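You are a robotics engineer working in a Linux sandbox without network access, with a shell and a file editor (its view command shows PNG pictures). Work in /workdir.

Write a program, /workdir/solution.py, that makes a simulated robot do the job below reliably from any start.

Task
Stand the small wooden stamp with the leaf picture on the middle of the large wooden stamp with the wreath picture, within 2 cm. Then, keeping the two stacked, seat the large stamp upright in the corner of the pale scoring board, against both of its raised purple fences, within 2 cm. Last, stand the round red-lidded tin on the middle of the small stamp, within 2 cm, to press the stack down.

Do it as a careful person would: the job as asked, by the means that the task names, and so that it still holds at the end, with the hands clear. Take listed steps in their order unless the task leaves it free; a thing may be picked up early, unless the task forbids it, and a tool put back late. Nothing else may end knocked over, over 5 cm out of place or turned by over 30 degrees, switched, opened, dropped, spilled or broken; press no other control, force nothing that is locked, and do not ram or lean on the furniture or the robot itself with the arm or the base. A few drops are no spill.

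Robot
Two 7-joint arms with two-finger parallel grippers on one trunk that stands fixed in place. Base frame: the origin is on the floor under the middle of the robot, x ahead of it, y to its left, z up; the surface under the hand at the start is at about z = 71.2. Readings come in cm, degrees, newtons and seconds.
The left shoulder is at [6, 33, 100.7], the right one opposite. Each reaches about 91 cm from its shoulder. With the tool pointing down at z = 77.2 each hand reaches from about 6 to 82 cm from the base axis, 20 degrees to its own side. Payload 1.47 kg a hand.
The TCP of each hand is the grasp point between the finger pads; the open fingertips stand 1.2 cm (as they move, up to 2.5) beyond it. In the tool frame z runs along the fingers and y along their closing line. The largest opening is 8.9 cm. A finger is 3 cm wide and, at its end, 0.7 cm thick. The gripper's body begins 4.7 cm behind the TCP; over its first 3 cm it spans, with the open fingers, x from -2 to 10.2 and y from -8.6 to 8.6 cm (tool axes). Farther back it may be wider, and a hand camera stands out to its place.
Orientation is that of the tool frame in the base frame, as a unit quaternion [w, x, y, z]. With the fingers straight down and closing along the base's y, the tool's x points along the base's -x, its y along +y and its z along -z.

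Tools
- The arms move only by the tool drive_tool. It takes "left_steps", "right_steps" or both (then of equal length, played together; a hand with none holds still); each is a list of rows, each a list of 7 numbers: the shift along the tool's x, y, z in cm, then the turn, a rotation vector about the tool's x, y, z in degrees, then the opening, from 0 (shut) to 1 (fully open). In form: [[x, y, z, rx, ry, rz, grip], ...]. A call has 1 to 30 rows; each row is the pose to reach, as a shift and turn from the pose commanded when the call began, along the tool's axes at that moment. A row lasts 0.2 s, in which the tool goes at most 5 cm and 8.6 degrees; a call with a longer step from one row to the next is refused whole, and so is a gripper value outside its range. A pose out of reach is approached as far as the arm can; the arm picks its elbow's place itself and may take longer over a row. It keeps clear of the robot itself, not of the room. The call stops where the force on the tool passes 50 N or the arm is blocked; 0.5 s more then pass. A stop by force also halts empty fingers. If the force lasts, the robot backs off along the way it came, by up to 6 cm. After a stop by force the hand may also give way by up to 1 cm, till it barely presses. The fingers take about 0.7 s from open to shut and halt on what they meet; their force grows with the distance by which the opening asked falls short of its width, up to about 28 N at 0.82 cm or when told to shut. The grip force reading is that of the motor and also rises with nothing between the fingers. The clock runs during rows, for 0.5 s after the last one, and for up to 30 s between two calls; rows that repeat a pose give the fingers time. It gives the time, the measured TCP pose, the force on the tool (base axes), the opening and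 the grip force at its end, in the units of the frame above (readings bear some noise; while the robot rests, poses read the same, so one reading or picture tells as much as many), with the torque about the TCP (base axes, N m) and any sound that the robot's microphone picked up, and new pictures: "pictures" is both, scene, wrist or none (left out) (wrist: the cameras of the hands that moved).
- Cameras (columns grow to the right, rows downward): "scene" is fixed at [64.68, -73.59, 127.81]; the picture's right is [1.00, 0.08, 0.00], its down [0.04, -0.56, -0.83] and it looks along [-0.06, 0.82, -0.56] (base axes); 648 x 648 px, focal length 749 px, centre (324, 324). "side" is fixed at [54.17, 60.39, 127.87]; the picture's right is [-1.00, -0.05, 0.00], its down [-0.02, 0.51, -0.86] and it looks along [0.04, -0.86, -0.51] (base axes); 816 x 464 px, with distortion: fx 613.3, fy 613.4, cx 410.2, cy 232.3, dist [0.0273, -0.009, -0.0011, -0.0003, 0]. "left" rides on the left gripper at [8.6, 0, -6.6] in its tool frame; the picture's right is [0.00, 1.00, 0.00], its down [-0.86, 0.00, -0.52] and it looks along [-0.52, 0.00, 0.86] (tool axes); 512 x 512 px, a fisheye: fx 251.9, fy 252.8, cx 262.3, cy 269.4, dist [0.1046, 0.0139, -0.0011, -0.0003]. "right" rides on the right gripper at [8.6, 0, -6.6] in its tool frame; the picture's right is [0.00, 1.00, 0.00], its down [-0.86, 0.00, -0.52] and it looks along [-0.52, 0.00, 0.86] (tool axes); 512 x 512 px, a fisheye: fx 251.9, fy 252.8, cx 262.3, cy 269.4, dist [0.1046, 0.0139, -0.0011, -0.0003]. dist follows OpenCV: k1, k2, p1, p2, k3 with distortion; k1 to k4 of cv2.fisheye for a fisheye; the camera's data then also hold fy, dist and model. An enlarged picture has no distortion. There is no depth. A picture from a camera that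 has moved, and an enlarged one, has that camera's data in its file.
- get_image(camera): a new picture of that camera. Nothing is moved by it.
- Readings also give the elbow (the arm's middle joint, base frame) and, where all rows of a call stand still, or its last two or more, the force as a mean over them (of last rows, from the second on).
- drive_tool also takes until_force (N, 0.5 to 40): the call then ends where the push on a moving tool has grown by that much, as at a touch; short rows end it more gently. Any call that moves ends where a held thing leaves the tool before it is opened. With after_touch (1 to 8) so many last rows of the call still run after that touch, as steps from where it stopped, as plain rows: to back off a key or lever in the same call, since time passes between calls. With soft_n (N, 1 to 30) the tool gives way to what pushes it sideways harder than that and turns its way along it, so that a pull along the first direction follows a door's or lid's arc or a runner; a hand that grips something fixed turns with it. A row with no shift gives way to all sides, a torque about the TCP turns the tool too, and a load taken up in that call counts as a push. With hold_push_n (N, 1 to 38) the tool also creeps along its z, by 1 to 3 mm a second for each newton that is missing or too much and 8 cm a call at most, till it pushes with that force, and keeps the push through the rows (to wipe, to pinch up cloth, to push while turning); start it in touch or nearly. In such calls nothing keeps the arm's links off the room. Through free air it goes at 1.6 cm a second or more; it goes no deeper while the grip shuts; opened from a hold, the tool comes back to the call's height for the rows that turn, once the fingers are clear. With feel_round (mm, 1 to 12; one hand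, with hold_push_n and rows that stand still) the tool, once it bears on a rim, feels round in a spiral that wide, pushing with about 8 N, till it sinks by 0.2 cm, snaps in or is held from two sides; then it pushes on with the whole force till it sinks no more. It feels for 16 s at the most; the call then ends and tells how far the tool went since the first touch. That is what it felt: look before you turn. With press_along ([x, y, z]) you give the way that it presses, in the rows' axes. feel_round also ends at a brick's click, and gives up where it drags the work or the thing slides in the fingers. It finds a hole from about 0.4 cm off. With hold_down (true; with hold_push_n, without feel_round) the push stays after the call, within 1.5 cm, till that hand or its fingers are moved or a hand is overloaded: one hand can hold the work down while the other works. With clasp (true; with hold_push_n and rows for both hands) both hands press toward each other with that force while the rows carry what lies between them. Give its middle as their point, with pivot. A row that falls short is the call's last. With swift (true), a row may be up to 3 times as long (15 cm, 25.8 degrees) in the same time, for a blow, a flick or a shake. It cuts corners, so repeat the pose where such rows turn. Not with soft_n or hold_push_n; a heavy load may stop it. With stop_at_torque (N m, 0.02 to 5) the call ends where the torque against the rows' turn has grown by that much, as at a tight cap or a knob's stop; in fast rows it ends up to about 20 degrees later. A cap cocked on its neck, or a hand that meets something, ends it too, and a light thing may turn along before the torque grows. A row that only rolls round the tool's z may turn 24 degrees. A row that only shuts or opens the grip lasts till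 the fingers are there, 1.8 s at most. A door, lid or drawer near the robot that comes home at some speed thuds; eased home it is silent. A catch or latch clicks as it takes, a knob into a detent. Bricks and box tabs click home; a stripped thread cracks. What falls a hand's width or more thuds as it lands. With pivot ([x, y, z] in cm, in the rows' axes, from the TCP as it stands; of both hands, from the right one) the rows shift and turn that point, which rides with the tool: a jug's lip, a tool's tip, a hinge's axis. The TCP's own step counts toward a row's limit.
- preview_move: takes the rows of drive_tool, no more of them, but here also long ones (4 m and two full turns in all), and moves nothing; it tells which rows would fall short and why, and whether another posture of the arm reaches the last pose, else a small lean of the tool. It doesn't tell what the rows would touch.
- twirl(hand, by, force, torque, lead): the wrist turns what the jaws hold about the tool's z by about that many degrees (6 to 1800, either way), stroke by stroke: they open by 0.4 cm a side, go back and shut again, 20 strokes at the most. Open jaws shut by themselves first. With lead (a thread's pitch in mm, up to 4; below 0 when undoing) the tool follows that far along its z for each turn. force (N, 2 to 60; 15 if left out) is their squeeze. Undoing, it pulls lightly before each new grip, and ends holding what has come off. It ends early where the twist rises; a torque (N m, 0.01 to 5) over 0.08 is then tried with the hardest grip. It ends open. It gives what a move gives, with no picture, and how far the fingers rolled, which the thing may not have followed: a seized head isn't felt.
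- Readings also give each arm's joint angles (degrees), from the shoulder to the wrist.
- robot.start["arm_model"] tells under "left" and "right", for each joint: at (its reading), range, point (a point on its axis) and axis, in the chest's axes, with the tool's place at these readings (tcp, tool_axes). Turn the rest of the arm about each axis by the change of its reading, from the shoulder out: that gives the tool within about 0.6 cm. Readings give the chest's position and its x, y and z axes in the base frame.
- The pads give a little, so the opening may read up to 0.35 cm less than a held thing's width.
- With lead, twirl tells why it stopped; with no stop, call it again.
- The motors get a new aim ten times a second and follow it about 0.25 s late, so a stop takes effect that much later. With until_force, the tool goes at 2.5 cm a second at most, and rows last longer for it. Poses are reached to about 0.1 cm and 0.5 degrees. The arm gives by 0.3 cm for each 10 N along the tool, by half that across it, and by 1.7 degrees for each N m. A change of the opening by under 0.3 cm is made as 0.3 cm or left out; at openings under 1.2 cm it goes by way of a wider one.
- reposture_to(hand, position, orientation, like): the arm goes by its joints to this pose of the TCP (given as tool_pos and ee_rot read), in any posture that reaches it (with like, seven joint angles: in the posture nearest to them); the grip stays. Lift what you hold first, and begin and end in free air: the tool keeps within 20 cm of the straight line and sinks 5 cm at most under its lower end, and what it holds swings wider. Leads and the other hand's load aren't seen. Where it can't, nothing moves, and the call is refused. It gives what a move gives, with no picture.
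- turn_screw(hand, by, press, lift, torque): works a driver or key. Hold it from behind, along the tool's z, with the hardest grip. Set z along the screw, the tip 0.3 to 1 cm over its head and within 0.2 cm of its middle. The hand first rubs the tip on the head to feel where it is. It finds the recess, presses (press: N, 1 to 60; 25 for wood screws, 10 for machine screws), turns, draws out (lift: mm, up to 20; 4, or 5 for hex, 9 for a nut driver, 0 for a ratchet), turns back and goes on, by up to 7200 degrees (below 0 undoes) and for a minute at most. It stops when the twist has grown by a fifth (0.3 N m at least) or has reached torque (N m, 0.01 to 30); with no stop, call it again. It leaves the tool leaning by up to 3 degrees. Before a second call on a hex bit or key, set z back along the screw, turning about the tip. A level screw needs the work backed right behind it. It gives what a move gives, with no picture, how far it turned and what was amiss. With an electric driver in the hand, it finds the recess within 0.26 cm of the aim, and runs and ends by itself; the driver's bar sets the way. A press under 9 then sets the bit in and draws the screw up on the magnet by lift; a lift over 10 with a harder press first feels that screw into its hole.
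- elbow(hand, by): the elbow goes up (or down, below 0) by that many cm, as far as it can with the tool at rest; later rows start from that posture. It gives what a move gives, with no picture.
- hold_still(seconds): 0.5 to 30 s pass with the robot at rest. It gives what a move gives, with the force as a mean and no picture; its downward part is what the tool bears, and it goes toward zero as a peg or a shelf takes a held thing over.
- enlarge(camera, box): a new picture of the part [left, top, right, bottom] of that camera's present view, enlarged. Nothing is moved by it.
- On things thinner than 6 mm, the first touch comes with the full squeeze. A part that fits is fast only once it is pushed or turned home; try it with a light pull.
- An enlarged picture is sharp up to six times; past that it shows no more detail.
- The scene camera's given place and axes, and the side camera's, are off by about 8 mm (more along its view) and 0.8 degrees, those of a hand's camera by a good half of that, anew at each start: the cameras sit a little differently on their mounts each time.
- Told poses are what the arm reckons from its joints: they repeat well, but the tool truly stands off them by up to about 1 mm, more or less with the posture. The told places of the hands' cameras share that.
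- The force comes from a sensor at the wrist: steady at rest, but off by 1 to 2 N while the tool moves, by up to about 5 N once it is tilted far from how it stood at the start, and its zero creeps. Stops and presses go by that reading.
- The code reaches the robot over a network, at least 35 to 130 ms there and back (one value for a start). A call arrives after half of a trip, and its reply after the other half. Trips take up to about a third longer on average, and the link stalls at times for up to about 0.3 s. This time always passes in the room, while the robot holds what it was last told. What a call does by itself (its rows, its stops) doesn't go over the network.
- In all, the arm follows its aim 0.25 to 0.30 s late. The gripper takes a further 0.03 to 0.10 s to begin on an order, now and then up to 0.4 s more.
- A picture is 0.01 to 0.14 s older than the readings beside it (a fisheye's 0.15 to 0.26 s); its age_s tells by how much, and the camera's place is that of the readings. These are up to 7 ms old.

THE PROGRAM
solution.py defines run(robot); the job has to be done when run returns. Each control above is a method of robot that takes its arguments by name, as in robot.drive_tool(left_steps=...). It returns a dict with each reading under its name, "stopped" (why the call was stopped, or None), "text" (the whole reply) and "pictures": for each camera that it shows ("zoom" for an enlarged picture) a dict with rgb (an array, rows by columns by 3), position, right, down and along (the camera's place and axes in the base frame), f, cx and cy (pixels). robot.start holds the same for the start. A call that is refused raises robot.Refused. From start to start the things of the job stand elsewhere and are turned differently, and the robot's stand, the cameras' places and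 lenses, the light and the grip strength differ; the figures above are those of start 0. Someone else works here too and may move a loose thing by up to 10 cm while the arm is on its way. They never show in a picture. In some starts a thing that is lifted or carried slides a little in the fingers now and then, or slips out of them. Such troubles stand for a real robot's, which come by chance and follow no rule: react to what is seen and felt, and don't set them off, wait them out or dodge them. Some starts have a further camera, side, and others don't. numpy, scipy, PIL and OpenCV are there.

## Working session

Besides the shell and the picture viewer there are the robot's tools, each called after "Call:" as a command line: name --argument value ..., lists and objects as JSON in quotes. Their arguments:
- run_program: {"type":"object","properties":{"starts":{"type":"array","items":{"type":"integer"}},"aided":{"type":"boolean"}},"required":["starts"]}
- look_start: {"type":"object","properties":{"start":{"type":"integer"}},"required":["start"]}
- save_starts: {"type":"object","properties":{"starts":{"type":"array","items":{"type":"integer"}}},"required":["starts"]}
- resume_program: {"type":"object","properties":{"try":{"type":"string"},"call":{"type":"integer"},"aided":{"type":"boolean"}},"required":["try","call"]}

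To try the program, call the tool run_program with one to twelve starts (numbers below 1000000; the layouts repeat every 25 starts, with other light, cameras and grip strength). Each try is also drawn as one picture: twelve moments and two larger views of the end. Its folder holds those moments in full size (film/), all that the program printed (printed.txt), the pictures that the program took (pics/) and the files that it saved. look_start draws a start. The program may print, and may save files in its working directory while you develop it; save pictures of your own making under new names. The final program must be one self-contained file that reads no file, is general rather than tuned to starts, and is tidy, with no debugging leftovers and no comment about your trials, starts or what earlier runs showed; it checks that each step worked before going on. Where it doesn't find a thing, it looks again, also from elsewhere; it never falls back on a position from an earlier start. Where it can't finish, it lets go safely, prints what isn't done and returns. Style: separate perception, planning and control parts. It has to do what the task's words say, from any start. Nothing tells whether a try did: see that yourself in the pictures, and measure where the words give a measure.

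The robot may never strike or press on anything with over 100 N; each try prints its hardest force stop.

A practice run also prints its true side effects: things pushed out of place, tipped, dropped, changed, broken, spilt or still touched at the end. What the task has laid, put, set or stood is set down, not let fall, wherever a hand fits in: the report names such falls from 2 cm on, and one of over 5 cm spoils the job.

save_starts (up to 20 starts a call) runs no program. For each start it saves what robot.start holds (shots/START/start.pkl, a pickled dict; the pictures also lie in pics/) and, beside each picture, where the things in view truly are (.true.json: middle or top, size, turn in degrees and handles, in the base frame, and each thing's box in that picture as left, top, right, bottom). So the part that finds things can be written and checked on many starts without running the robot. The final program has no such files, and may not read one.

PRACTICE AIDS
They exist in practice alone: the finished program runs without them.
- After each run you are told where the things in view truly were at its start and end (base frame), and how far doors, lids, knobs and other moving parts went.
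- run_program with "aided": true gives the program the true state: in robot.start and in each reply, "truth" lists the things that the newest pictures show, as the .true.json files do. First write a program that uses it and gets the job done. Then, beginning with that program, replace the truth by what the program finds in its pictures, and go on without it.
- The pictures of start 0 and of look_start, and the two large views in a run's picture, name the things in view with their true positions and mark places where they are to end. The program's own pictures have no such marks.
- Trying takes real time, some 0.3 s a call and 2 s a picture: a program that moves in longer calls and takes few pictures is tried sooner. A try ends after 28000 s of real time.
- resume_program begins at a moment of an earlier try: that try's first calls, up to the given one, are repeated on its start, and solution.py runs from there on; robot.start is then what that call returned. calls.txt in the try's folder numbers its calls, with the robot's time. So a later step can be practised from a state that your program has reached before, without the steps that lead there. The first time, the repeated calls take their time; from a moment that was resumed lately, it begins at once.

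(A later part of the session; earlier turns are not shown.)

```bash
cd /workdir; cat dev/p1_perc.py
```

```text
# --------------------------------------------------------------------------------------------------
# Perception
# --------------------------------------------------------------------------------------------------

SYMMETRY = {BOARD: 360.0, WREATH: 360.0 / 7, LEAF: 180.0, TIN: 360.0}
SEARCH_YAWS = {BOARD: range(0, 360, 6), WREATH: range(0, 51, 9), LEAF: range(0, 180, 12), TIN: [0]}
SEARCH_LEVELS = {BOARD: [0.0], WREATH: [0.6], LEAF: [0.6, 3.0], TIN: [0.6, 3.0, 6.0]}
WREATH_RADIUS = 1.12
CELL = 0.5
DESK_GRID = lattice(*(np.arange(low, high, CELL) for low, high in WORK_AREA))


class View:
    """A picture of a hand's fisheye camera. `mount` corrects the camera's told place and axes."""

    def __init__(self, picture, mount):
        self.picture = picture
        told = Pose(np.array(picture["position"], float),
                    np.column_stack([picture[axis] for axis in ("right", "down", "along")]))
        self.camera = told @ Pose(mount[:3], turn_about(mount[3:], 1.0))

    def project(self, points):
        lens = self.picture
        x, y, z = np.moveaxis(self.camera.to_local(points), -1, 0)
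        radius = np.hypot(x, y) + 1e-9
        angle = np.minimum(np.arctan2(radius, z), 1.5)
        scale = angle * np.polyval([*lens["dist"][::-1], 1.0], angle ** 2) / radius
        return np.stack([lens["f"] * scale * x + lens["cx"],
                         lens["fy"] * scale * y + lens["cy"]], axis=-1)

    def shows(self, pixels):
        height, width = self.picture["rgb"].shape[:2]
        return ((pixels > 2) & (pixels < [width - 3, height - 3])).all(axis=-1)

    def colours(self, blur):
        return np.moveaxis(cv2.GaussianBlur(self.picture["rgb"].astype(np.float32), (0, 0), blur), -1, 0)

    def yellowness(self):
        red, _, blue = self.colours(0.6)
        return (red - blue) / (red + blue + 10)

    def slant(self, point):
        """How far from straight down the camera looks at the point."""
        return float(np.degrees(np.arctan2(gap_xy(point, self.camera.pos), self.camera.pos[2] - point[2])))

    def silhouette(self, kind, pose):
        mask = np.zeros(self.picture["rgb"].shape[:2], np.float32)
        hull = cv2.convexHull(self.project(pose.to_base(body(kind))).astype(np.float32))
        return cv2.fillConvexPoly(mask, np.round(16 * hull).astype(np.int32), 1.0, shift=4)


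def sample(image, pixels):
    pixels = pixels.astype(np.float32)
    return cv2.remap(image, pixels[..., 0], pixels[..., 1], cv2.INTER_LINEAR,
                     borderMode=cv2.BORDER_REPLICATE)


def marking_image(kind, view):
    """A picture in which this thing's marking is brighter than what is around it."""
    if kind == BOARD:
        _, green, blue = view.colours(0.8)
        return (blue - green) / (blue + green + 12)
    green = view.picture["rgb"][..., 1].astype(np.float32)
    return green if kind == TIN else -green


@lru_cache
def marking(kind):
    """The anticlockwise outlines of what marks a thing's top: fences, dots, leaf or label."""
    if kind == BOARD:
        return [np.vstack([np.linspace(a, b, int(gap_xy(a, b) / 0.3), endpoint=False)
                           for a, b in zip(fences(), np.roll(fences(), -1, axis=0))])]
    if kind == WREATH:
        return [middle + circle(0.425, np.arange(0, 360, 20))
                for middle in circle(WREATH_RADIUS, np.arange(7) * SYMMETRY[WREATH])]
    if kind == LEAF:
        across, along = circle(1.0, np.arange(0, 360, 5)).T
        return [np.column_stack([0.645 * across * np.abs(across) ** 0.63 + 0.39 * along, 1.3 * along])]
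    return [circle(2.52, np.arange(0, 360, 5))]


def marking_height(kind):
    return HALF[kind][2] + (FENCE_HEIGHT if kind == BOARD else 0.0)


@lru_cache
def edge_model(kind):
    """Points on the clean stretches of the marking's edge, and the outward normals there."""
    points, normals = [], []
    for outline in marking(kind):
        ahead, behind = (np.roll(outline, step, axis=0) - outline for step in (-1, 1))
        bend = np.abs(wrap(np.array([bearing(a) - bearing(-b) for a, b in zip(ahead, behind)])))
        unclean = ndimage.maximum_filter1d(bend > 30, 3, mode="wrap")
        tangent = (ahead - behind) / np.linalg.norm(ahead - behind, axis=1, keepdims=True)
        normal = tangent[:, ::-1] * [1, -1]
        if kind == WREATH:
            unclean |= np.abs(normal @ outline.mean(axis=0)) < 0.55 * WREATH_RADIUS
        points.append(outline[~unclean])
        normals.append(normal[~unclean])
    return at_height(np.vstack(points), marking_height(kind)), at_height(np.vstack(normals), 0.0)


@lru_cache(maxsize=None)
def template(kind, yaw, cell):
    """The marking as seen from above, less its mean, and the disc around it that is compared."""
    radius = np.hypot(*HALF[BOARD][:2]) + 1 if kind == BOARD else 0.96 * HALF[kind][0]
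    size, fine = 2 * int(radius / cell + 1) + 1, 4

    def paint(outlines):
        canvas = np.zeros((size * fine, size * fine), np.float32)
        for outline in outlines:
            spots = (outline @ turn_about(UP, yaw)[:2, :2].T)[:, ::-1] * fine / cell
            cv2.fillPoly(canvas, [np.round(16 * (spots + (size * fine - 1) / 2)).astype(np.int32)],
                         1.0, shift=4)
        return cv2.resize(canvas, (size, size), interpolation=cv2.INTER_AREA)

    mark, disc = paint(marking(kind)), paint([circle(radius, np.arange(0, 360, 10))])
    mark = (mark - mark.sum() / disc.sum()) * disc
    return mark / np.sqrt((mark ** 2).sum() * disc.sum()), disc / disc.sum()


def candidates(kind, view, image, z, area):
    """The few poses, with the middle at height z, whose template fits the picture best."""
    cell = 0.5 if kind == BOARD else 0.17
    spots = lattice(*(np.arange(low - HALF[kind][1], high + HALF[kind][1], cell) for low, high in area))
    plan = sample(image, view.project(at_height(spots, z + marking_height(kind))))
    if kind == BOARD:
        plan, noise = np.clip(plan, 0.1, 0.35), 0.02
    else:
        plan, noise = np.sign(plan) * np.log(np.abs(plan) + 5), 0.15
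    mean, square = (cv2.filter2D(p, -1, template(kind, 0, cell)[1]) for p in (plan, plan * plan))
    scores = np.array([cv2.filter2D(plan, -1, template(kind, yaw, cell)[0]) for yaw in SEARCH_YAWS[kind]])
    best = scores.max(axis=0) / np.sqrt(np.maximum(square - mean * mean, 0) + noise ** 2)
    for _ in range(3):
        i, j = np.unravel_index(best.argmax(), best.shape)
        if best[i, j] < 0.5:
            break
        yield Pose.level([*spots[i, j], z], SEARCH_YAWS[kind][scores[:, i, j].argmax()])
        best[np.linalg.norm(spots - spots[i, j], axis=-1) < HALF[kind][0]] = 0


@dataclass(frozen=True, eq=False)
class Sighting:
    """A thing found in a picture: its pose, and the edge pixels that the pose was fitted to."""

    kind: str
    view: View
    pose: Pose
    points: np.ndarray
    pixels: np.ndarray
    normals: np.ndarray
    contrast: float

    def errors(self, pose, view):
        return ((view.project(pose.to_base(self.points)) - self.pixels) * self.normals).sum(axis=1)

    @property
    def distance(self):
        return float(np.linalg.norm(self.pose.pos - self.view.camera.pos))

    @property
    def quality(self):
        """The share of the marking's edge that shows where the pose puts it."""
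        errors = self.errors(self.pose, self.view)
        slack = 0.45 + (0.08 if self.kind == BOARD else 0.03) * self.view.picture["f"] / self.distance
        return float((np.abs(errors - np.median(errors)) < slack).sum() / len(edge_model(self.kind)[0]))

    def standing_on(self, z):
        """The pose slid along the line of sight till the thing's foot is at height z."""
        sight = self.pose.pos + marking_height(self.kind) * UP - self.view.camera.pos
        return self.pose.shifted(sight * (z + HALF[self.kind][2] - self.pose.pos[2]) / sight[2])


def trace_edges(kind, view, image, pose, reach):
    """Looks for the marking's edge within `reach` cm of where the pose puts it."""
    points, normals = edge_model(kind)
    if kind == BOARD:
        flank_shows = ((pose.to_local(view.camera.pos) - points) * normals).sum(axis=1) > 0
        points = points - FENCE_HEIGHT * flank_shows[:, None] * UP
    pixels, beside, outside = (view.project(pose.to_base(points + 0.05 * offset))
                               for offset in (0, np.cross(UP, normals), normals))
    tangent = beside - pixels
    tangent /= np.linalg.norm(tangent, axis=1, keepdims=True) + 1e-9
    across = tangent[:, ::-1] * [1, -1]
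    scale = ((outside - pixels) * across).sum(axis=1) / 0.05
    across *= np.sign(scale)[:, None]
    limit = np.clip(reach * np.median(np.abs(scale)), 2.0, 20.0)
    steps = np.arange(-limit - 2, limit + 2.01, 0.5)
    line = pixels[:, None] + steps[:, None] * across[:, None]
    profile = np.mean([sample(image, line + k * tangent[:, None]) for k in (-0.7, 0, 0.7)], axis=0)
    fall = -ndimage.gaussian_filter1d(profile, 1.5, axis=1, order=1, mode="nearest")
    rows, peak = np.arange(len(points)), 4 + fall[:, 4:-4].argmax(axis=1)
    before, at, after = (fall[rows, peak + k] for k in (-1, 0, 1))
    offset = steps[peak] + 0.25 * (before - after) / np.minimum(before - 2 * at + after, -1e-9)
    inner, outer = profile[rows, peak - 4], profile[rows, peak + 4]
    contrast = (inner - outer) / (1.0 if kind == BOARD else np.abs(inner + outer) + 10)
    good = (at >= np.maximum(before, after)) & (contrast > 0.1) & view.shows(pixels)
    if good.sum() < 12:
        return None
    return Sighting(kind, view, pose, points[good], (pixels + offset[:, None] * across)[good],
                    across[good], float(np.median(contrast[good])))


def nudged(pose, change):
    return Pose(pose.pos + change[:3], turn_about(UP, change[3]) @ pose.rot)


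def fit_edges(kind, view, image, pose):
    """Refines place and yaw. A common offset of all edge pixels takes up the picture's blur."""
    z = pose.pos[2]
    z_weight, blur_weight = {BOARD: (100, 1), WREATH: (0.3, 1), LEAF: (0.3, 3), TIN: (0.3, 100)}[kind]
    for reach in np.array([0.3, 0.2, 0.1]) * (3 if kind == BOARD else 1):
        seen = trace_edges(kind, view, image, pose, reach)
        if seen is None:
            return None

        def errors(x, seen=seen):
            return np.r_[seen.errors(nudged(seen.pose, x), view) + x[4],
                         z_weight * (seen.pose.pos[2] + x[2] - z), blur_weight * x[4], x[3] / 100]

        pose = nudged(pose, least_squares(errors, np.zeros(5), loss="soft_l1", f_scale=0.3, max_nfev=25).x)
    return replace(seen, pose=pose)


def rim(half, z):
    """Points along the four sides of a square."""
    side = np.column_stack([np.full(12, half), np.linspace(-2.0, 2.0, 12), np.full(12, z)])
    return np.vstack([side @ turn_about(UP, angle) for angle in range(0, 360, 90)])


def rim_steps(view, poses):
    """For poses of the wreath stamp: how clearly paler or yellower wood ends at its top's rim."""
    inner, outer = (view.project(np.array([pose.to_base(rim(half, HALF[WREATH][2])) for pose in poses]))
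                    for half in (2.16, 2.44))
    steps = [sample(image, inner) - sample(image, outer)
             for image in (np.log(view.colours(0.6)[1] + 5), 2 * view.yellowness())]
    return np.clip(np.max(steps, axis=0) / 0.25, -1, 1), inner


def square_up(seen):
    """Of the seven turns that fit the wreath's dots, takes the one that fits the block's sides."""
    turns = [turn_about(UP, k * SYMMETRY[WREATH]) for k in range(7)]
    poses = [Pose(seen.pose.pos, seen.pose.rot @ turn) for turn in turns]
    best = rim_steps(seen.view, poses)[0].mean(axis=1).argmax()
    return replace(seen, pose=poses[best], points=seen.points @ turns[best])


def convincing(seen):
    if seen.kind == BOARD:
        return seen.quality > 0.5 and seen.view.slant(seen.pose.pos) < 62
    if seen.distance > 42 or seen.view.slant(seen.pose.pos + HALF[seen.kind][2] * UP) > 54:
        return False
    if seen.kind == LEAF:
        face = at_height(circle(1.55, np.arange(0, 360, 10)), marking_height(LEAF))
        wood = sample(seen.view.yellowness(), seen.view.project(seen.pose.to_base(face))[None]) > 0.05
        return seen.quality > 0.88 and seen.contrast > 0.34 and wood.mean() > 0.9
    return seen.quality > 0.7 and seen.contrast > 0.34


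def find(kind, view, heights, area=WORK_AREA, guess=None):
    """The best sighting of a thing whose middle is near one of these heights, or None."""
    image = marking_image(kind, view)
    trials = [pose for z in heights for pose in candidates(kind, view, image, z, area)]
    fits = [fit_edges(kind, view, image, pose) for pose in trials + ([guess] if guess else [])]
    fits = [seen for seen in fits if seen and convincing(seen)
            and min(heights) - 2.5 < seen.pose.pos[2] < max(heights) + 2.5]
    if not fits:
        return None
    best = max(fits, key=lambda seen: seen.quality + seen.contrast)
    return square_up(best) if kind == WREATH else best


def find_covered_wreath(view, leaf):
    """Finds the wreath stamp by what shows of its rim around the leaf stamp, seen from above."""
    covered = view.silhouette(LEAF, leaf)
    pose = leaf.shifted(-STAMP_HEIGHT * UP)
    for shifts, turns in ((np.arange(-11, 12) * 0.2, np.arange(-45, 45, 7.5)),
                          (np.arange(-3, 4) * 0.06, np.arange(-6, 7, 2.0))):
        poses = [nudged(pose, np.array([x, y, 0, turn])) for x, y, turn in product(shifts, shifts, turns)]
        steps, pixels = rim_steps(view, poses)
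        hidden = sample(covered, pixels)
        scores = (steps * (1 - hidden) + 0.45 * hidden).mean(axis=1)
        pose = poses[scores.argmax()]
    return pose, scores.max()


def calibrate(sightings, feet):
    """The correction of the camera's mount under which its pictures agree on where things stand."""
    places, agreeing = {}, []
    for kind in dict.fromkeys(seen.kind for seen in sightings):
        poses = {seen: seen.standing_on(feet[kind]) for seen in sightings if seen.kind == kind}
        groups = [[seen for seen in poses if gap_xy(poses[seen].pos, pose.pos) < 2.5]
                  for pose in poses.values()]
        group = max(groups, key=len)
        places[kind] = poses[group[0]]
        agreeing += group

    def errors(x):
        changes = dict(zip(places, np.insert(x[6:].reshape(-1, 3), 2, 0.0, axis=1)))
        parts = [0.7 * x[:6], x[6:] / 100]
        for seen in agreeing:
            place = places[seen.kind]
            yaw = seen.pose.yaw + wrap(place.yaw - seen.pose.yaw, SYMMETRY[seen.kind])
            miss = seen.errors(nudged(Pose.level(place.pos, yaw), changes[seen.kind]),
                               View(seen.view.picture, x[:6]))
            parts.append((miss - np.median(miss)) * 4 / np.sqrt(len(miss)))
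        return np.concatenate(parts)

    return least_squares(errors, np.zeros(6 + 3 * len(places)), loss="soft_l1", f_scale=0.3, max_nfev=40).x[:6]


def map_clutter(views, things):
    """How high other things stand: the space through which no picture shows the bare desk."""
    levels = DESK_Z + np.arange(0.5, 9.0)
    on_desk, on_other = np.zeros((2, len(levels), *DESK_GRID.shape[:2]))
    for view in views:
        red, green, blue = view.colours(1.5) + 4
        hue = np.log(np.stack([red / green, blue / green], axis=-1))
        open_view = np.zeros(green.shape, np.float32)
        cv2.circle(open_view, (len(green) // 2,) * 2, int(0.58 * len(green)), 1.0, -1)
        open_view[int(0.58 * len(green)):] = 0
        for kind, pose in things.items():
            open_view[cv2.dilate(view.silhouette(kind, pose), np.ones((11, 11))) > 0] = 0
        pixels = [view.project(at_height(DESK_GRID, z)) for z in levels]
        clear = np.array([(sample(open_view, p) > 0.99) & view.shows(p) for p in pixels])
        desk_hue = np.median(sample(hue, pixels[0])[clear[0]], axis=0)
        other = np.array([np.linalg.norm(sample(hue, p) - desk_hue, axis=-1) > 0.2 for p in pixels])
        on_desk += clear & ~other
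        on_other += clear & other
    solid = (on_other > 0) & (on_desk == 0)
    patches, count = ndimage.label(ndimage.binary_opening(solid[0], np.ones((3, 3))))
    heights = np.zeros(patches.shape)
    for patch in (patches == k + 1 for k in range(count)):
        heights[patch] = np.cumprod(solid[:, patch].mean(axis=1) > 0.7).sum()
    return heights


class World:
    """Where the things of the job were last seen, and which of them have to be looked for."""

    def __init__(self):
        self.poses = {}
        self.unsure = set(HALF)
        self.clutter = np.zeros(DESK_GRID.shape[:2])

    def foot(self, kind):
        return self.poses[kind].pos[2] - HALF[kind][2] if kind in self.poses else DESK_Z

    def floor_under(self, point):
        board = self.poses.get(BOARD)
        on_board = board and (np.abs(board.to_local(point)) < HALF[BOARD])[:2].all()
        return DESK_Z + (2 * HALF[BOARD][2] if on_board else 0.0)

    def is_raised(self, kind):
        return kind in self.poses and self.foot(kind) > self.floor_under(self.poses[kind].pos) + 1.7

    def resting_pose(self, seen):
        """Takes the height from the desk, the board and the stamps wherever one of them fits."""
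        if seen.kind == BOARD:
            return seen.pose
        foot, doubt = seen.pose.pos[2] - HALF[seen.kind][2], 0.4 + (seen.distance / 30) ** 2
        known = self.poses.get(seen.kind)
        if (known and seen.distance > 28 and abs(foot - self.foot(seen.kind)) < doubt
                and gap_xy(seen.standing_on(self.foot(seen.kind)).pos, known.pos) < 0.6):
            return known
        levels = self.floor_under(seen.pose.pos) + STAMP_HEIGHT * np.arange(len(SEARCH_LEVELS[seen.kind]))
        level = levels[np.abs(levels - foot).argmin()]
        return seen.standing_on(level) if abs(level - foot) < doubt or foot < level == levels[0] else seen.pose

    def update(self, view, carried=()):
        """Takes in a picture and returns the things it shows. Carried ones are sought in the hand."""
        seen = set()
        for kind, half in HALF.items():
            known = self.poses.get(kind)
            if kind in carried:
                sighting = find(kind, view, [known.pos[2]], known.pos[:2, None] + [-1, 1], known)
            else:
                heights = DESK_Z + half[2] + np.array(SEARCH_LEVELS[kind])
                sighting = find(kind, view, heights, WORK_AREA, known)
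            if sighting:
                self.poses[kind] = sighting.pose if kind in carried else self.resting_pose(sighting)
                seen.add(kind)
        if LEAF in seen and WREATH not in seen and not carried and self.is_raised(LEAF):
            leaf = self.poses[LEAF]
            if view.slant(leaf.pos) < 12 and view.camera.pos[2] > leaf.pos[2] + 18:
                wreath, score = find_covered_wreath(view, leaf)
                if score > 0.55:
                    self.poses[WREATH] = wreath
                    seen.add(WREATH)
        self.unsure -= seen
        return seen
```

```bash
cd /workdir; cat dev/p2_plan.py dev/p3_ctrl.py
```

```text
# --------------------------------------------------------------------------------------------------
# Planning
# --------------------------------------------------------------------------------------------------

STEPS = {
    LEAF: "stand the leaf stamp on the wreath stamp",
    WREATH: "seat the stack in the corner of the scoring board",
    TIN: "stand the tin on the leaf stamp",
}
SUPPORT = {LEAF: WREATH, WREATH: BOARD, TIN: LEAF}
TOLERANCE = {LEAF: 1.2, WREATH: 0.9, TIN: 1.2}

SIDES = {"right": -1.0, "left": 1.0}
CAMERA = np.array([8.6, 0.0, -6.6])
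FULL_OPENING = 8.87
FINGER_ROOM = 0.9       # beside a thing, for each open finger
FINGER_GAP = 0.75       # between the fingertips and what the thing stands on; it clears the fences
FENCE_ROOM = 0.7        # the stack lands this far off both fences
UNFIT = 1000.0          # the cost of a pose out of reach


def goal_of(world, kind):
    below = SUPPORT[kind]
    offset = FENCE_CORNER - HALF[WREATH][:2] if kind == WREATH else np.zeros(2)
    return world.poses[below] @ Pose.level([*offset, HALF[below][2] + HALF[kind][2]], 0.0)


def landing_place(kind, goal):
    return goal.shifted(goal.rot @ [-FENCE_ROOM, -FENCE_ROOM, 0.0]) if kind == WREATH else goal


def in_place(world, kind):
    if not {kind, SUPPORT[kind]} <= set(world.poses):
        return False
    pos, goal = world.poses[kind].pos, goal_of(world, kind).pos
    return gap_xy(pos, goal) < TOLERANCE[kind] and abs(pos[2] - goal[2]) < 0.9


def steps_left(world):
    return [kind for kind in STEPS if not in_place(world, kind)]


def missing(world):
    """The things to look for. Stamps under the tin can't be seen while it stands there."""
    if TIN in world.unsure or not world.is_raised(TIN):
        return world.unsure
    return world.unsure - {LEAF, WREATH}


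def load_of(kind):
    """What is lifted with this thing, from the bottom up."""
    return [WREATH, LEAF] if kind == WREATH else [kind]


def width_of(kind):
    return 2 * HALF[kind][0]


class Relief:
    """How high things stand on the desk, without the given ones."""

    def __init__(self, world, without=()):
        heights = DESK_Z + world.clutter
        for kind, pose in world.poses.items():
            if kind in without:
                continue
            parts = [(footprint(kind), 0.0)] + ([(fences(), FENCE_HEIGHT)] if kind == BOARD else [])
            for outline, extra in parts:
                corners = (pose.to_base(at_height(outline, 0.0))[:, :2] - DESK_GRID[0, 0]) / CELL
                covered = cv2.fillPoly(np.zeros(heights.shape, np.uint8),
                                       [np.round(16 * corners[:, ::-1]).astype(np.int32)], 1, shift=4)
                heights = np.maximum(heights, covered * (pose.pos[2] + HALF[kind][2] + extra))
        self.heights = {berth: ndimage.maximum_filter(heights, size=2 * berth + 1) for berth in (0, 2)}

    def headroom(self, points, wide=True):
        """How far the points keep above what is under them or, with `wide`, within a cm of that."""
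        cells = np.round((points[:, :2] - DESK_GRID[0, 0]) / CELL).astype(int)
        i, j = np.clip(cells, 0, np.array(DESK_GRID.shape[:2]) - 1).T
        return float((points[:, 2] - self.heights[2 if wide else 0][i, j]).min())


def tool_axes(heading, tilt):
    """The hand leaning by `tilt` from straight down, fingertips toward `heading`, camera on top."""
    return turn_about(UP, heading) @ turn_about([0, 1, 0], -tilt) @ np.diag([1.0, -1.0, -1.0])


def shoulder(side):
    return np.array([6.0, 33.0 * SIDES[side], 100.7])


def reach_to_spare(side, tool):
    """How much farther the arm could stretch; its last wrist joint is offset by 7.6 cm."""
    axis = tool.rot[:, 2]
    wrist = tool.pos - 24.7 * axis - shoulder(side)
    return 64.55 - np.hypot(wrist @ axis, np.linalg.norm(np.cross(wrist, axis)) - 7.6)


def fingertip(opening):
    """How far the fingertips stand beyond the TCP; they swing forward as they shut."""
    return np.sqrt(5.5 ** 2 - (3.55 - (FULL_OPENING - opening) / 2) ** 2) - 3.0


@lru_cache
def hand_shape(opening):
    """Points that fill the fingers, their links, the palm and the box under it, in the tool frame."""
    tip, inner = fingertip(opening), opening / 2
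    halves = [((-1.5, 1.5), (inner, inner + 1.0), (tip - 3.6, tip)),
              ((-2.0, 2.0), (inner, inner + 4.2), (-7.7, tip - 3.6)),
              ((-2.0, 2.0), (0.0, 6.0), (-7.7, -4.7)),
              ((-4.2, 0.0), (0.0, 4.5), (-18.0, -7.7)),
              ((-5.8, -4.2), (0.0, 2.0), (-12.3, -8.3))]
    half = np.vstack([lattice(*(np.linspace(a, b, int(b - a) + 2) for a, b in box)).reshape(-1, 3)
                      for box in halves])
    return np.vstack([half, half * [1, -1, 1]])


@dataclass(frozen=True, eq=False)
class Grip:
    """A way to hold a level thing; `hold` is the place of its middle in the tool frame."""

    kind: str
    side: str
    tilt: float
    hold: np.ndarray

    @staticmethod
    def centred(kind, side, tilt):
        """The fingers reach down as far as they may, and the part of the pads that bears is centred."""
        axes, tip = tool_axes(0.0, tilt), fingertip(width_of(kind))
        pad = lattice(np.linspace(-1.5, 1.5, 13), [0.0], tip - np.linspace(0, 3.6, 15)).reshape(-1, 3) @ axes.T
        middle = pad[:, 2].min() - FINGER_GAP + HALF[kind][2]
        ahead = pad[pad[:, 2] < middle + HALF[kind][2], 0].mean()
        return Grip(kind, side, tilt, np.array([ahead, 0.0, middle]) @ axes)

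    def tool_pose(self, thing, heading):
        """The tool that holds the thing at this pose; for a stamp, the heading is squared to it."""
        if self.kind != TIN:
            heading += wrap(thing.yaw - heading, 90)
        axes = tool_axes(heading, self.tilt)
        return Pose(thing.pos - axes @ self.hold, axes)

    def shape(self):
        """Points of the hand and of its load's underside, in the tool frame."""
        sole = np.vstack([np.linspace(corner, np.roll(footprint(self.kind), 1, axis=0)[k], 5) * share
                          for k, corner in enumerate(footprint(self.kind)) for share in (0.5, 1.0)])
        sole = at_height(sole, -HALF[self.kind][2]) @ tool_axes(0.0, self.tilt)
        return np.vstack([hand_shape(width_of(self.kind)), self.hold + sole])

    def best_heading(self, thing, relief):
        """The cost and the heading of the easiest way to hold the thing at this pose."""
        outward = bearing(thing.pos - shoulder(self.side))
        options = []
        for swing in range(-90, 91, 15):
            tool = self.tool_pose(thing, outward + swing)
            spare = reach_to_spare(self.side, tool)
            points = tool.to_base(hand_shape(width_of(self.kind) + 2 * FINGER_ROOM))
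            cost = ((wrap(tool.yaw - outward) / 45) ** 2 + 2 * max(0.0, 2 - spare) + UNFIT * (spare < 0.2)
                    + 30 * max(0.0, -relief.headroom(points, wide=False))
                    + 2 * max(0.0, 0.2 - relief.headroom(points)))
            options.append((cost, tool.yaw))
        return min(options)


def plan_grip(world, kind, side_in_use):
    """The arm, tilt and heading with which to take the thing so that it can be put in its place."""
    relief, options = Relief(world, without=load_of(kind)), []
    for side, tilt in product(SIDES, range(15, 61, 5)):
        grip = Grip.centred(kind, side, tilt)
        cost, heading = grip.best_heading(world.poses[kind], relief)
        cost += grip.best_heading(goal_of(world, kind), relief)[0]
        options.append((cost + 0.02 * abs(tilt - 30) + 15 * (side != side_in_use), grip, heading))
    cost, grip, heading = min(options, key=lambda option: option[0])
    if cost >= UNFIT:
        raise Impasse(f"no arm reaches both the {kind} and its place")
    return grip, heading


def plan_free_spot(world, grip):
    """The nearest bare part of the desk on which the held thing can stand, and the heading for it."""
    thing, relief = world.poses[grip.kind], Relief(world, without=load_of(grip.kind))
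    surround = np.vstack([circle(radius, np.arange(0, 360, 20)) for radius in (1.5, 3.0, 4.5)])
    for spot in sorted(DESK_GRID[12:-12:4, 12:-12:4].reshape(-1, 2), key=lambda xy: gap_xy(xy, thing.pos)):
        if relief.headroom(at_height(spot + surround, DESK_Z)) > -0.1:
            pose = Pose.level([*spot, DESK_Z + HALF[grip.kind][2]], bearing(spot - shoulder(grip.side)[:2]))
            cost, heading = grip.best_heading(pose, relief)
            if cost < 4:
                return pose, heading
    raise Impasse("there is no free spot on the desk")


def plan_route(start, end, shape, relief, margin):
    """Poses from start to end, raised where the shape would not clear things by the margin."""
    count = int(max(np.linalg.norm(end.pos - start.pos), np.linalg.norm(start.turn_to(end)) / 5)) + 2
    line = [start.toward(end, share) for share in np.linspace(0, 1, count)]
    least = ndimage.maximum_filter1d([pose.pos[2] + margin - relief.headroom(pose.to_base(shape))
                                      for pose in line], 3, mode="nearest")
    heights = np.maximum(least, [pose.pos[2] for pose in line])
    heights = np.minimum(np.maximum.accumulate(heights), np.maximum.accumulate(heights[::-1])[::-1])
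    return [pose.shifted((z - pose.pos[2]) * UP) for pose, z in zip(line, heights)]


def viewpoint(side, spot):
    """The hand with its camera over the spot, or as near to that as it reaches."""
    heading = bearing(spot - shoulder(side))
    for back, tilt in product(range(0, 60, 3), (30, 40, 50, 60)):
        axes = tool_axes(heading, tilt)
        tool = Pose(spot + turn_about(UP, heading) @ [-back, 0.0, 20.0] - axes @ CAMERA, axes)
        if reach_to_spare(side, tool) > 1:
            break
    return tool


def survey_poses(side):
    """Views over the desk from several heights and sides."""
    views = [(54, 28, 92, 0, 30), (70, 18, 90, 10, 35), (60, 6, 84, 0, 50), (54, -8, 90, -30, 35)]
    return [Pose(np.array([x, SIDES[side] * y, z]), tool_axes(SIDES[side] * heading, tilt))
            for x, y, z, heading, tilt in views]


# --------------------------------------------------------------------------------------------------
# Control
# --------------------------------------------------------------------------------------------------

FREE_PACE, CARRY_PACE, TOUCH_PACE = 3.0, 1.2, 0.12      # cm a row
FREE_MARGIN, CARRY_MARGIN = 4.5, 1.6
STILL = 0.7             # a thing that shifts by more than this between two looks has been moved
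ATTEMPTS = 16


class Hand:
    """One arm with its gripper and camera."""

    def __init__(self, robot, side):
        self.robot, self.side = robot, side
        self.opening = FULL_OPENING
        self.mount = None
        self._read(robot.start)

    def _read(self, reply):
        self.reading = {key[len(self.side) + 1:]: value for key, value in reply.items()
                        if key.startswith(self.side + "_")}
        self.pose = Pose(np.array(self.reading["tool_pos"], float),
                         Rotation.from_quat(np.roll(self.reading["ee_rot"], -1)).as_matrix())

    def _drive(self, poses, **options):
        """Plays the poses as rows and returns why the arm stopped, if it did."""
        for first in range(0, len(poses), 30):
            rows = [[*self.pose.to_local(pose.pos), *self.pose.turn_to(pose), self.opening / FULL_OPENING]
                    for pose in poses[first:first + 30]]
            reply = self.robot.drive_tool(**{self.side + "_steps": np.round(rows, 4).tolist()}, **options)
            self._read(reply)
            if reply["stopped"]:
                return reply["stopped"]
        return None

    def _rows(self, path, pace):
        """The path at an even pace, in cm a row; a degree of turn counts as 0.4 cm."""
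        path = [self.pose, *path]
        lengths = [max(np.linalg.norm(b.pos - a.pos), 0.4 * np.linalg.norm(a.turn_to(b)), 1e-6)
                   for a, b in zip(path, path[1:])]
        marks = np.r_[0.0, np.cumsum(lengths)]
        places = np.interp(np.linspace(0, marks[-1], int(marks[-1] / pace) + 2)[1:], marks, range(len(path)))
        legs = np.minimum(places.astype(int), len(lengths) - 1)
        return [path[leg].toward(path[leg + 1], place - leg) for leg, place in zip(legs, places)]

    def move(self, path, pace):
        stopped = self._drive(self._rows(path, pace) + path[-1:])
        if stopped:
            raise Setback(stopped)
        if np.linalg.norm(self.pose.pos - path[-1].pos) > 0.8:
            raise Setback("the arm fell short of its aim")

    def feel(self, target, pace=TOUCH_PACE, force=3.0):
        """Moves toward the target and tells whether the hand or its load met something."""
        stopped = self._drive(self._rows([target], pace) + [target], until_force=force)
        if stopped and "as much as was asked" not in stopped:
            raise Setback(stopped)
        return bool(stopped)

    def set_opening(self, opening):
        self.opening = min(opening, FULL_OPENING)
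        self._drive([self.pose] * 3)

    def holds(self, width):
        return abs(self.reading["opening"] - width) < 0.6 and self.reading["finger_force"] > 8

    def raise_elbow(self):
        sag = shoulder(self.side)[2] + 8 - self.reading["elbow"][2]
        if sag > 3:
            self._read(self.robot.elbow(hand=self.side, by=round(sag + 5, 1)))

    def picture(self):
        return self.robot.get_image(camera=self.side)["pictures"][self.side]


class Job:
    """Looks, does the first step that is not done, and looks again."""

    def __init__(self, robot):
        self.hands = {side: Hand(robot, side) for side in SIDES}
        self.hand = None
        self.grip = None
        self.world = World()

    def work(self):
        for _ in range(ATTEMPTS):
            try:
                self.use(self.hand.side if self.hand else "right")
                self.review()
                left = steps_left(self.world)
                if not left:
                    return
                self.do_step(TIN if self.world.is_raised(TIN) else left[0])
            except Setback as setback:
                print(f"Setback: {setback}.")
                self.recover()
        raise Impasse("there were too many setbacks")

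    def do_step(self, kind):
        grip, heading = plan_grip(self.world, kind, self.hand.side)
        self.use(grip.side)
        self.hand.raise_elbow()
        self.world.unsure |= set(load_of(kind))
        self.pick_up(grip, heading)
        tool = self.bring_over_goal()
        if kind == WREATH:
            self.seat(tool)
        else:
            self.set_down(tool)
        self.let_go()

    # Looking

    def use(self, side):
        """Parks the other hand, and surveys the desk with this one if it has not done so yet."""
        hand, other = self.hands[side], self.hands[next(name for name in SIDES if name != side)]
        if hand is not self.hand:
            other.move([other.pose.shifted(max(0.0, 94 - other.pose.pos[2]) * UP),
                        Pose(np.array([42.0, 42.0 * SIDES[other.side], 98.0]), other.pose.rot)], FREE_PACE)
            self.hand = hand
        if hand.mount is None:
            self.survey()

    def survey(self):
        """Calibrates the hand's camera, finds the things of the job and maps the rest."""
        hand, world, pictures = self.hand, self.world, []
        half_turned = Pose(np.array([56.0, 14.0 * SIDES[hand.side], 92.0]), tool_axes(90.0, 0.0))
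        for pose in [half_turned] + survey_poses(hand.side):
            hand.move([pose], FREE_PACE)
            pictures.append(hand.picture())
        feet = {kind: world.foot(kind) for kind in HALF}
        sightings = [find(kind, View(picture, np.zeros(6)), [feet[kind] + HALF[kind][2]])
                     for picture in pictures for kind in HALF]
        sightings = sorted(filter(None, sightings), key=lambda seen: seen.distance)
        hand.mount = calibrate(sightings, feet)
        views = [View(picture, hand.mount) for picture in pictures]
        for view in views:
            world.update(view)
        if not world.clutter.any():
            world.clutter = map_clutter(views, world.poses)

    def look(self):
        carried = load_of(self.grip.kind) if self.grip else ()
        return self.world.update(View(self.hand.picture(), self.hand.mount), carried)

    def review(self):
        """Looks down on where missing things were and on what may hide them, then from elsewhere."""
        world, side = self.world, self.hand.side
        visited, elsewhere = [], survey_poses(side) * 2
        while missing(world):
            tops = [world.poses[kind].pos + HALF[kind][2] * UP
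                    for kind in [*sorted(missing(world)), LEAF, TIN] if kind in world.poses]
            tops = [top for top in tops if all(gap_xy(top, spot) > 2 for spot in visited)]
            if not tops and not elsewhere:
                raise Impasse(f"the {' and the '.join(sorted(missing(world)))} can't be found upright")
            visited += tops[:1]
            self.travel(viewpoint(side, tops[0]) if tops else elsewhere.pop(0))
            self.look()

    def confirm(self, kind, must_show):
        """Looks whether the thing still is where it was, and returns by how much it seems off."""
        before = self.world.poses[kind]
        shows = kind in self.look()
        after = self.world.poses[kind]
        turn = 0.0 if kind == TIN else wrap(after.yaw - before.yaw, 90)
        if np.linalg.norm(after.pos - before.pos) > STILL or abs(turn) > 10 or (must_show and not shows):
            raise Setback(f"the {kind} is not where it was")
        return after.pos - before.pos

    # Moving things

    def travel(self, tool):
        if self.grip:
            relief = Relief(self.world, without=load_of(self.grip.kind))
            self.carry(plan_route(self.hand.pose, tool, self.grip.shape(), relief, CARRY_MARGIN))
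        else:
            self.hand.opening = FULL_OPENING
            self.hand.move(plan_route(self.hand.pose, tool, hand_shape(FULL_OPENING), Relief(self.world),
                                      FREE_MARGIN), FREE_PACE)

    def carry(self, path, pace=CARRY_PACE):
        with self.load_following():
            self.hand.move(path, pace)

    @contextmanager
    def load_following(self):
        """Moves the load's known poses along with the hand, and checks that it is still held."""
        before = self.hand.pose
        try:
            yield
        finally:
            for kind in load_of(self.grip.kind):
                thing = self.hand.pose @ before.inverse() @ self.world.poses[kind]
                self.world.poses[kind] = Pose.level(thing.pos, thing.yaw)
        if not self.hand.holds(width_of(self.grip.kind)):
            raise Setback(f"the {self.grip.kind} slipped out")

    def pick_up(self, grip, heading):
        kind, hand, world = grip.kind, self.hand, self.world
        top = load_of(kind)[-1]
        self.travel(grip.tool_pose(world.poses[kind], heading).shifted(6.0 * UP))
        shift = self.confirm(top, must_show=True)
        if top != kind:
            world.poses[kind] = world.poses[kind].shifted(shift)
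        tool = grip.tool_pose(world.poses[kind], heading)
        hand.opening = min(width_of(kind) + 2 * FINGER_ROOM, FULL_OPENING)
        hand.move([tool.shifted((hand.pose.pos[2] - tool.pos[2]) * UP)] * 2, FREE_PACE)
        if hand.feel(tool, pace=0.5, force=5.0):
            raise Setback(f"the fingers met something on their way around the {kind}")
        self.confirm(top, must_show=False)
        hand.set_opening(width_of(kind) - 0.9)
        self.grip = grip
        if not hand.holds(width_of(kind)):
            raise Setback(f"the fingers did not take the {kind}")

    def check_load(self):
        """Looks at the load and its goal, notes how the load sits in the hand, and returns what shows."""
        kind, world = self.grip.kind, self.world
        top = load_of(kind)[-1]
        before = world.poses[top].pos
        seen = self.look()
        if kind == WREATH:
            world.poses[WREATH] = world.poses[WREATH].shifted((world.poses[top].pos - before) * UP)
            if WREATH in seen or not in_place(world, LEAF):
                raise Setback("the leaf stamp has come off the middle of the wreath stamp")
        self.grip = replace(self.grip, hold=self.hand.pose.to_local(world.poses[kind].pos))
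        return seen

    def bring_over_goal(self):
        """Carries the load to just above its goal and returns the tool pose that sets it there."""
        kind, world = self.grip.kind, self.world
        support, stack_at = SUPPORT[kind], world.poses[LEAF].pos
        for _ in range(4):
            goal = goal_of(world, kind)
            cost, heading = self.grip.best_heading(goal, Relief(world, without=load_of(kind)))
            if cost >= UNFIT:
                raise Setback(f"the {support} is out of this grip's reach")
            short_of_goal = self.grip.tool_pose(goal, heading).shifted(turn_about(UP, heading) @ [-8.0, 0, 0])
            self.travel(short_of_goal.shifted((DESK_Z + HALF[kind][2] - goal.pos[2]) * UP))
            if support not in self.check_load():
                world.unsure.add(support)
                raise Setback(f"the {support} is not where it was")
            if gap_xy(goal_of(world, kind).pos, goal.pos) < STILL:
                goal = goal_of(world, kind)
                if kind == TIN and (steps_left(world) != [TIN] or gap_xy(goal.pos, stack_at) > STILL):
                    break
                self.travel(self.grip.tool_pose(landing_place(kind, goal), heading))
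                self.check_load()
                if gap_xy(goal_of(world, kind).pos, goal.pos) < STILL:
                    return self.grip.tool_pose(landing_place(kind, goal), heading)
        world.unsure |= {LEAF, WREATH}
        raise Setback(f"the {support} is not ready for the {kind}")

    def set_down(self, tool):
        """Lowers the load till it stands, which has to be at about the expected height."""
        self.carry([tool.shifted((self.hand.pose.pos[2] - tool.pos[2]) * UP)])
        with self.load_following():
            stands = self.hand.feel(tool.shifted(-0.8 * UP))
        if not stands or self.hand.pose.pos[2] > tool.pos[2] + 1.0:
            self.world.unsure.add(SUPPORT[self.grip.kind])
            raise Setback(f"the {self.grip.kind} did not come to stand at the expected height")

    def seat(self, tool):
        """Sets the stack on the board, eases it off the face and slides it against both fences."""
        self.set_down(tool)
        eased = self.hand.pose.shifted(0.15 * UP)
        self.carry([eased], TOUCH_PACE)
        with self.load_following():
            self.hand.feel(eased.shifted(self.world.poses[BOARD].rot @ [1, 1, 0] * (FENCE_ROOM + 0.3)))
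        self.set_down(self.hand.pose.shifted(-0.15 * UP))

    def let_go(self):
        """Opens the fingers just enough and lifts them straight up."""
        if self.grip:
            self.world.unsure |= set(load_of(self.grip.kind))
            self.hand.set_opening(max(width_of(self.grip.kind), self.hand.reading["opening"]) + 2 * FINGER_ROOM)
            self.grip = None
        if self.hand.pose.pos[2] < DESK_Z + 13:
            self.hand.move([self.hand.pose.shifted(6.0 * UP)], CARRY_PACE)

    def recover(self):
        """Frees the hand: what it still holds is set on a free spot, or else right below."""
        if self.grip and self.hand.holds(width_of(self.grip.kind)):
            try:
                spot, heading = plan_free_spot(self.world, self.grip)
                self.travel(self.grip.tool_pose(spot, heading))
                self.set_down(self.grip.tool_pose(spot, heading))
            except (Setback, Impasse):
                if self.hand.holds(width_of(self.grip.kind)):
                    self.hand.feel(self.hand.pose.shifted((DESK_Z - self.hand.pose.pos[2]) * UP), pace=0.2)
        self.let_go()


def run(robot):
    job = Job(robot)
    try:
        job.work()
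    except Impasse as impasse:
        job.recover()
        print(f"Stopping: {impasse}.")
    undone = steps_left(job.world)
    print("Not done: " + "; ".join(STEPS[kind] for kind in undone) + "." if undone else "All three steps are done.")
```

```bash
cd /workdir; cat dev/hook.py; cat dev/summ.py; cat dev/calls.py; cat dev/tr.py
```

```text
# ---- development hook ----
import pickle as _pk, traceback as _tb, sys as _sys
_run = run
_NAMES={'leaf stamp':LEAF,'wreath stamp':WREATH,'sealed brads tin':TIN,'scoring board face':BOARD}
def _truth(r):
    T={}
    for t in r.get('truth') or []:
        k=_NAMES.get(t['name'])
        if k==BOARD: T[k]=(np.array(t['top'])-[0,0,.6],t['yaw']+90,0)
        elif k: T[k]=(np.array(t['centre']),t['yaw'],t.get('tilt',0))
    return T
class _Spy:
    def __init__(s,robot): s.r=robot; s.start=robot.start; s.Refused=robot.Refused; s.log=[]; s.out=open('trace.txt','w'); s.last=robot.start; s.n=0
    def __getattr__(s,name):
        def call(**kw):
            st=[f.name for f in _tb.extract_stack()[:-1]]; st=st[max(i for i,n in enumerate(st) if n=='run')+1:]
            tag='>'.join(n for n in st if n not in('work','_drive','picture','do_step'))
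            try: r=getattr(s.r,name)(**kw)
            except s.Refused as e:
                print('REFUSED',tag,e); raise
            s.n+=1; s.last=r; s.log.append((tag,name,kw,r))
            side='left' if ('left_steps' in kw or kw.get('hand')=='left' or kw.get('camera')=='left') else 'right'
            if name!='get_image': print(f"{s.n} {tag} t={r['t']} {side[0]} p={r[side+'_tool_pos']} o={r[side+'_opening']} g={r[side+'_finger_force']} F={r[side+'_force']} q={[round(x) for x in r[side+'_joint angles']]} el={[round(x) for x in r[side+'_elbow']]} {(r['stopped'] or '')[:90]}",file=s.out,flush=True)
            return r
        return call
def run(robot):
    spy=_Spy(robot); up=World.update
    def update(self,view,carried=()):
        seen=up(self,view,carried)
        r=[x[3] for x in spy.log if x[1]=='get_image' and view.picture in [] or x[1]=='get_image' and any(p is view.picture for p in x[3]['pictures'].values())][-1]
        T=_truth(r); o=[]
        for k in HALF:
            if k in seen or k in carried:
                e=self.poses[k].pos-T[k][0] if k in T else None
                o.append(f"{k[:4]}{'' if k in seen else '?'} {np.round(self.poses[k].pos,1).tolist()}"+(f" e={np.round(e,1).tolist()} y={0 if k==TIN else wrap(self.poses[k].yaw-T[k][1],90):.0f}"+(f" tilt{T[k][2]}" if T[k][2]>2 else '')+(' BAD' if np.abs(e).max()>.6 else '') if e is not None else ''))
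        print(f"   look {spy.n} {spy.log[-1][0]}: "+' | '.join(o),file=spy.out,flush=True); return seen
    World.update=update
    pg=globals()['plan_grip']
    def plan(world,kind,side):
        g,h=pg(world,kind,side); print(f"   PLAN {kind} {g.side} tilt {g.tilt} heading {h:.0f}",file=spy.out); return g,h
    globals()['plan_grip']=plan
    try: _run(spy)
    finally:
        World.update=up; globals()['plan_grip']=pg
        _pk.dump(spy.log,open('log.pkl','wb')); spy.out.close()
import sys,re,pickle,numpy as np,os
N={'leaf stamp':'L','wreath stamp':'W','sealed brads tin':'T','scoring board face':'B','sealed ink pad':'I'}
for d in sys.argv[1:]:
    tr=open(d+'/trace.txt').read().split('\n'); log=pickle.load(open(d+'/log.pkl','rb')); T={};T0={}; moved=[]
    for tag,name,kw,r in log:
        for t in r.get('truth') or []:
            k=N.get(t['name'])
            if k:
                p=np.array(t.get('centre',t.get('top'))); T0.setdefault(k,p)
                if k in T and 'pick_up' in tag and np.linalg.norm(p-T[k])>1 and name=='get_image': moved.append(f"{k}{np.round(p-T[k],1).tolist()}")
                T[k]=p
    plans=[' '.join(l.split()[1:2]+l.split()[-5:-4]+l.split()[-3:-2]+l.split()[-1:]) for l in tr if 'PLAN' in l]
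    el=min(r['right_elbow'][2] for *_,r in log if 'right_elbow' in r)
    f=lambda v:np.round(v,1).tolist()
    print(os.path.basename(d),len(log),'calls; L-W',f(T['L']-T['W']-[0,0,2.4]),'W-seat',f(T['W']-T['B']-[3.3,5.6,1.2]),'T-L',f(T['T']-T['L']-[0,0,3.05]),'dB',f((T['B']-T0['B'])[:2]),'el %.0f'%el,plans,*moved)
    for l in open(d+'/printed.txt').read().split('\n'):
        if l and 'All three' not in l: print('      >',l[:150])
    for l in tr:
        for part in l.split('|'):
            if 'BAD' in part and 'wrea?' not in part: print('      BAD',l.split(':')[0].strip(),part.split(':')[-1])
import pickle,sys,cv2,numpy as np
W=int(sys.argv[1]); cols=int(sys.argv[2]); ims=[]
for spec in sys.argv[3:]:
    d,ns=spec.split(':'); log=pickle.load(open('/workdir/runs/'+d+'/log.pkl','rb'))
    for n in ns.split(','):
        tag,name,kw,r=log[int(n)-1]; im=list(r['pictures'].values())[0]['rgb']
        print(d,n,[(t['name'].split()[0] if 'tin' not in t['name'] else 'tin',t['centre'],t['yaw'],t['tilt']) for t in r.get('truth',[]) if 'stamp' in t['name'] or 'tin' in t['name']])
        im=cv2.resize(im,(W,W),interpolation=cv2.INTER_AREA); cv2.putText(im,d+' '+n,(5,18),0,0.6,(255,255,0),2); ims.append(im)
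while len(ims)%cols: ims.append(np.zeros_like(ims[0]))
cv2.imwrite('/workdir/dev/m.png',np.vstack([np.hstack(ims[i:i+cols]) for i in range(0,len(ims),cols)])[...,::-1])
import pickle,sys,time,numpy as np,glob
exec(open('/workdir/dev/p0_head.py').read()+open('/workdir/dev/p1_perc.py').read())
N={'leaf stamp':LEAF,'wreath stamp':WREATH,'sealed brads tin':TIN,'scoring board face':BOARD}
def truth(r):
    T={}
    for t in r['truth']:
        k=N.get(t['name'])
        if k==BOARD: T[k]=Pose.level(np.array(t['top'])-[0,0,.6],t['yaw']+90)
        elif k: T[k]=Pose.level(t['centre'],t['yaw'])
    return T
def oldlog(s): return pickle.load(open(('/workdir/runs/004_start0' if s==0 else f'/workdir/runs/005_start{s}')+'/log.pkl','rb'))
```

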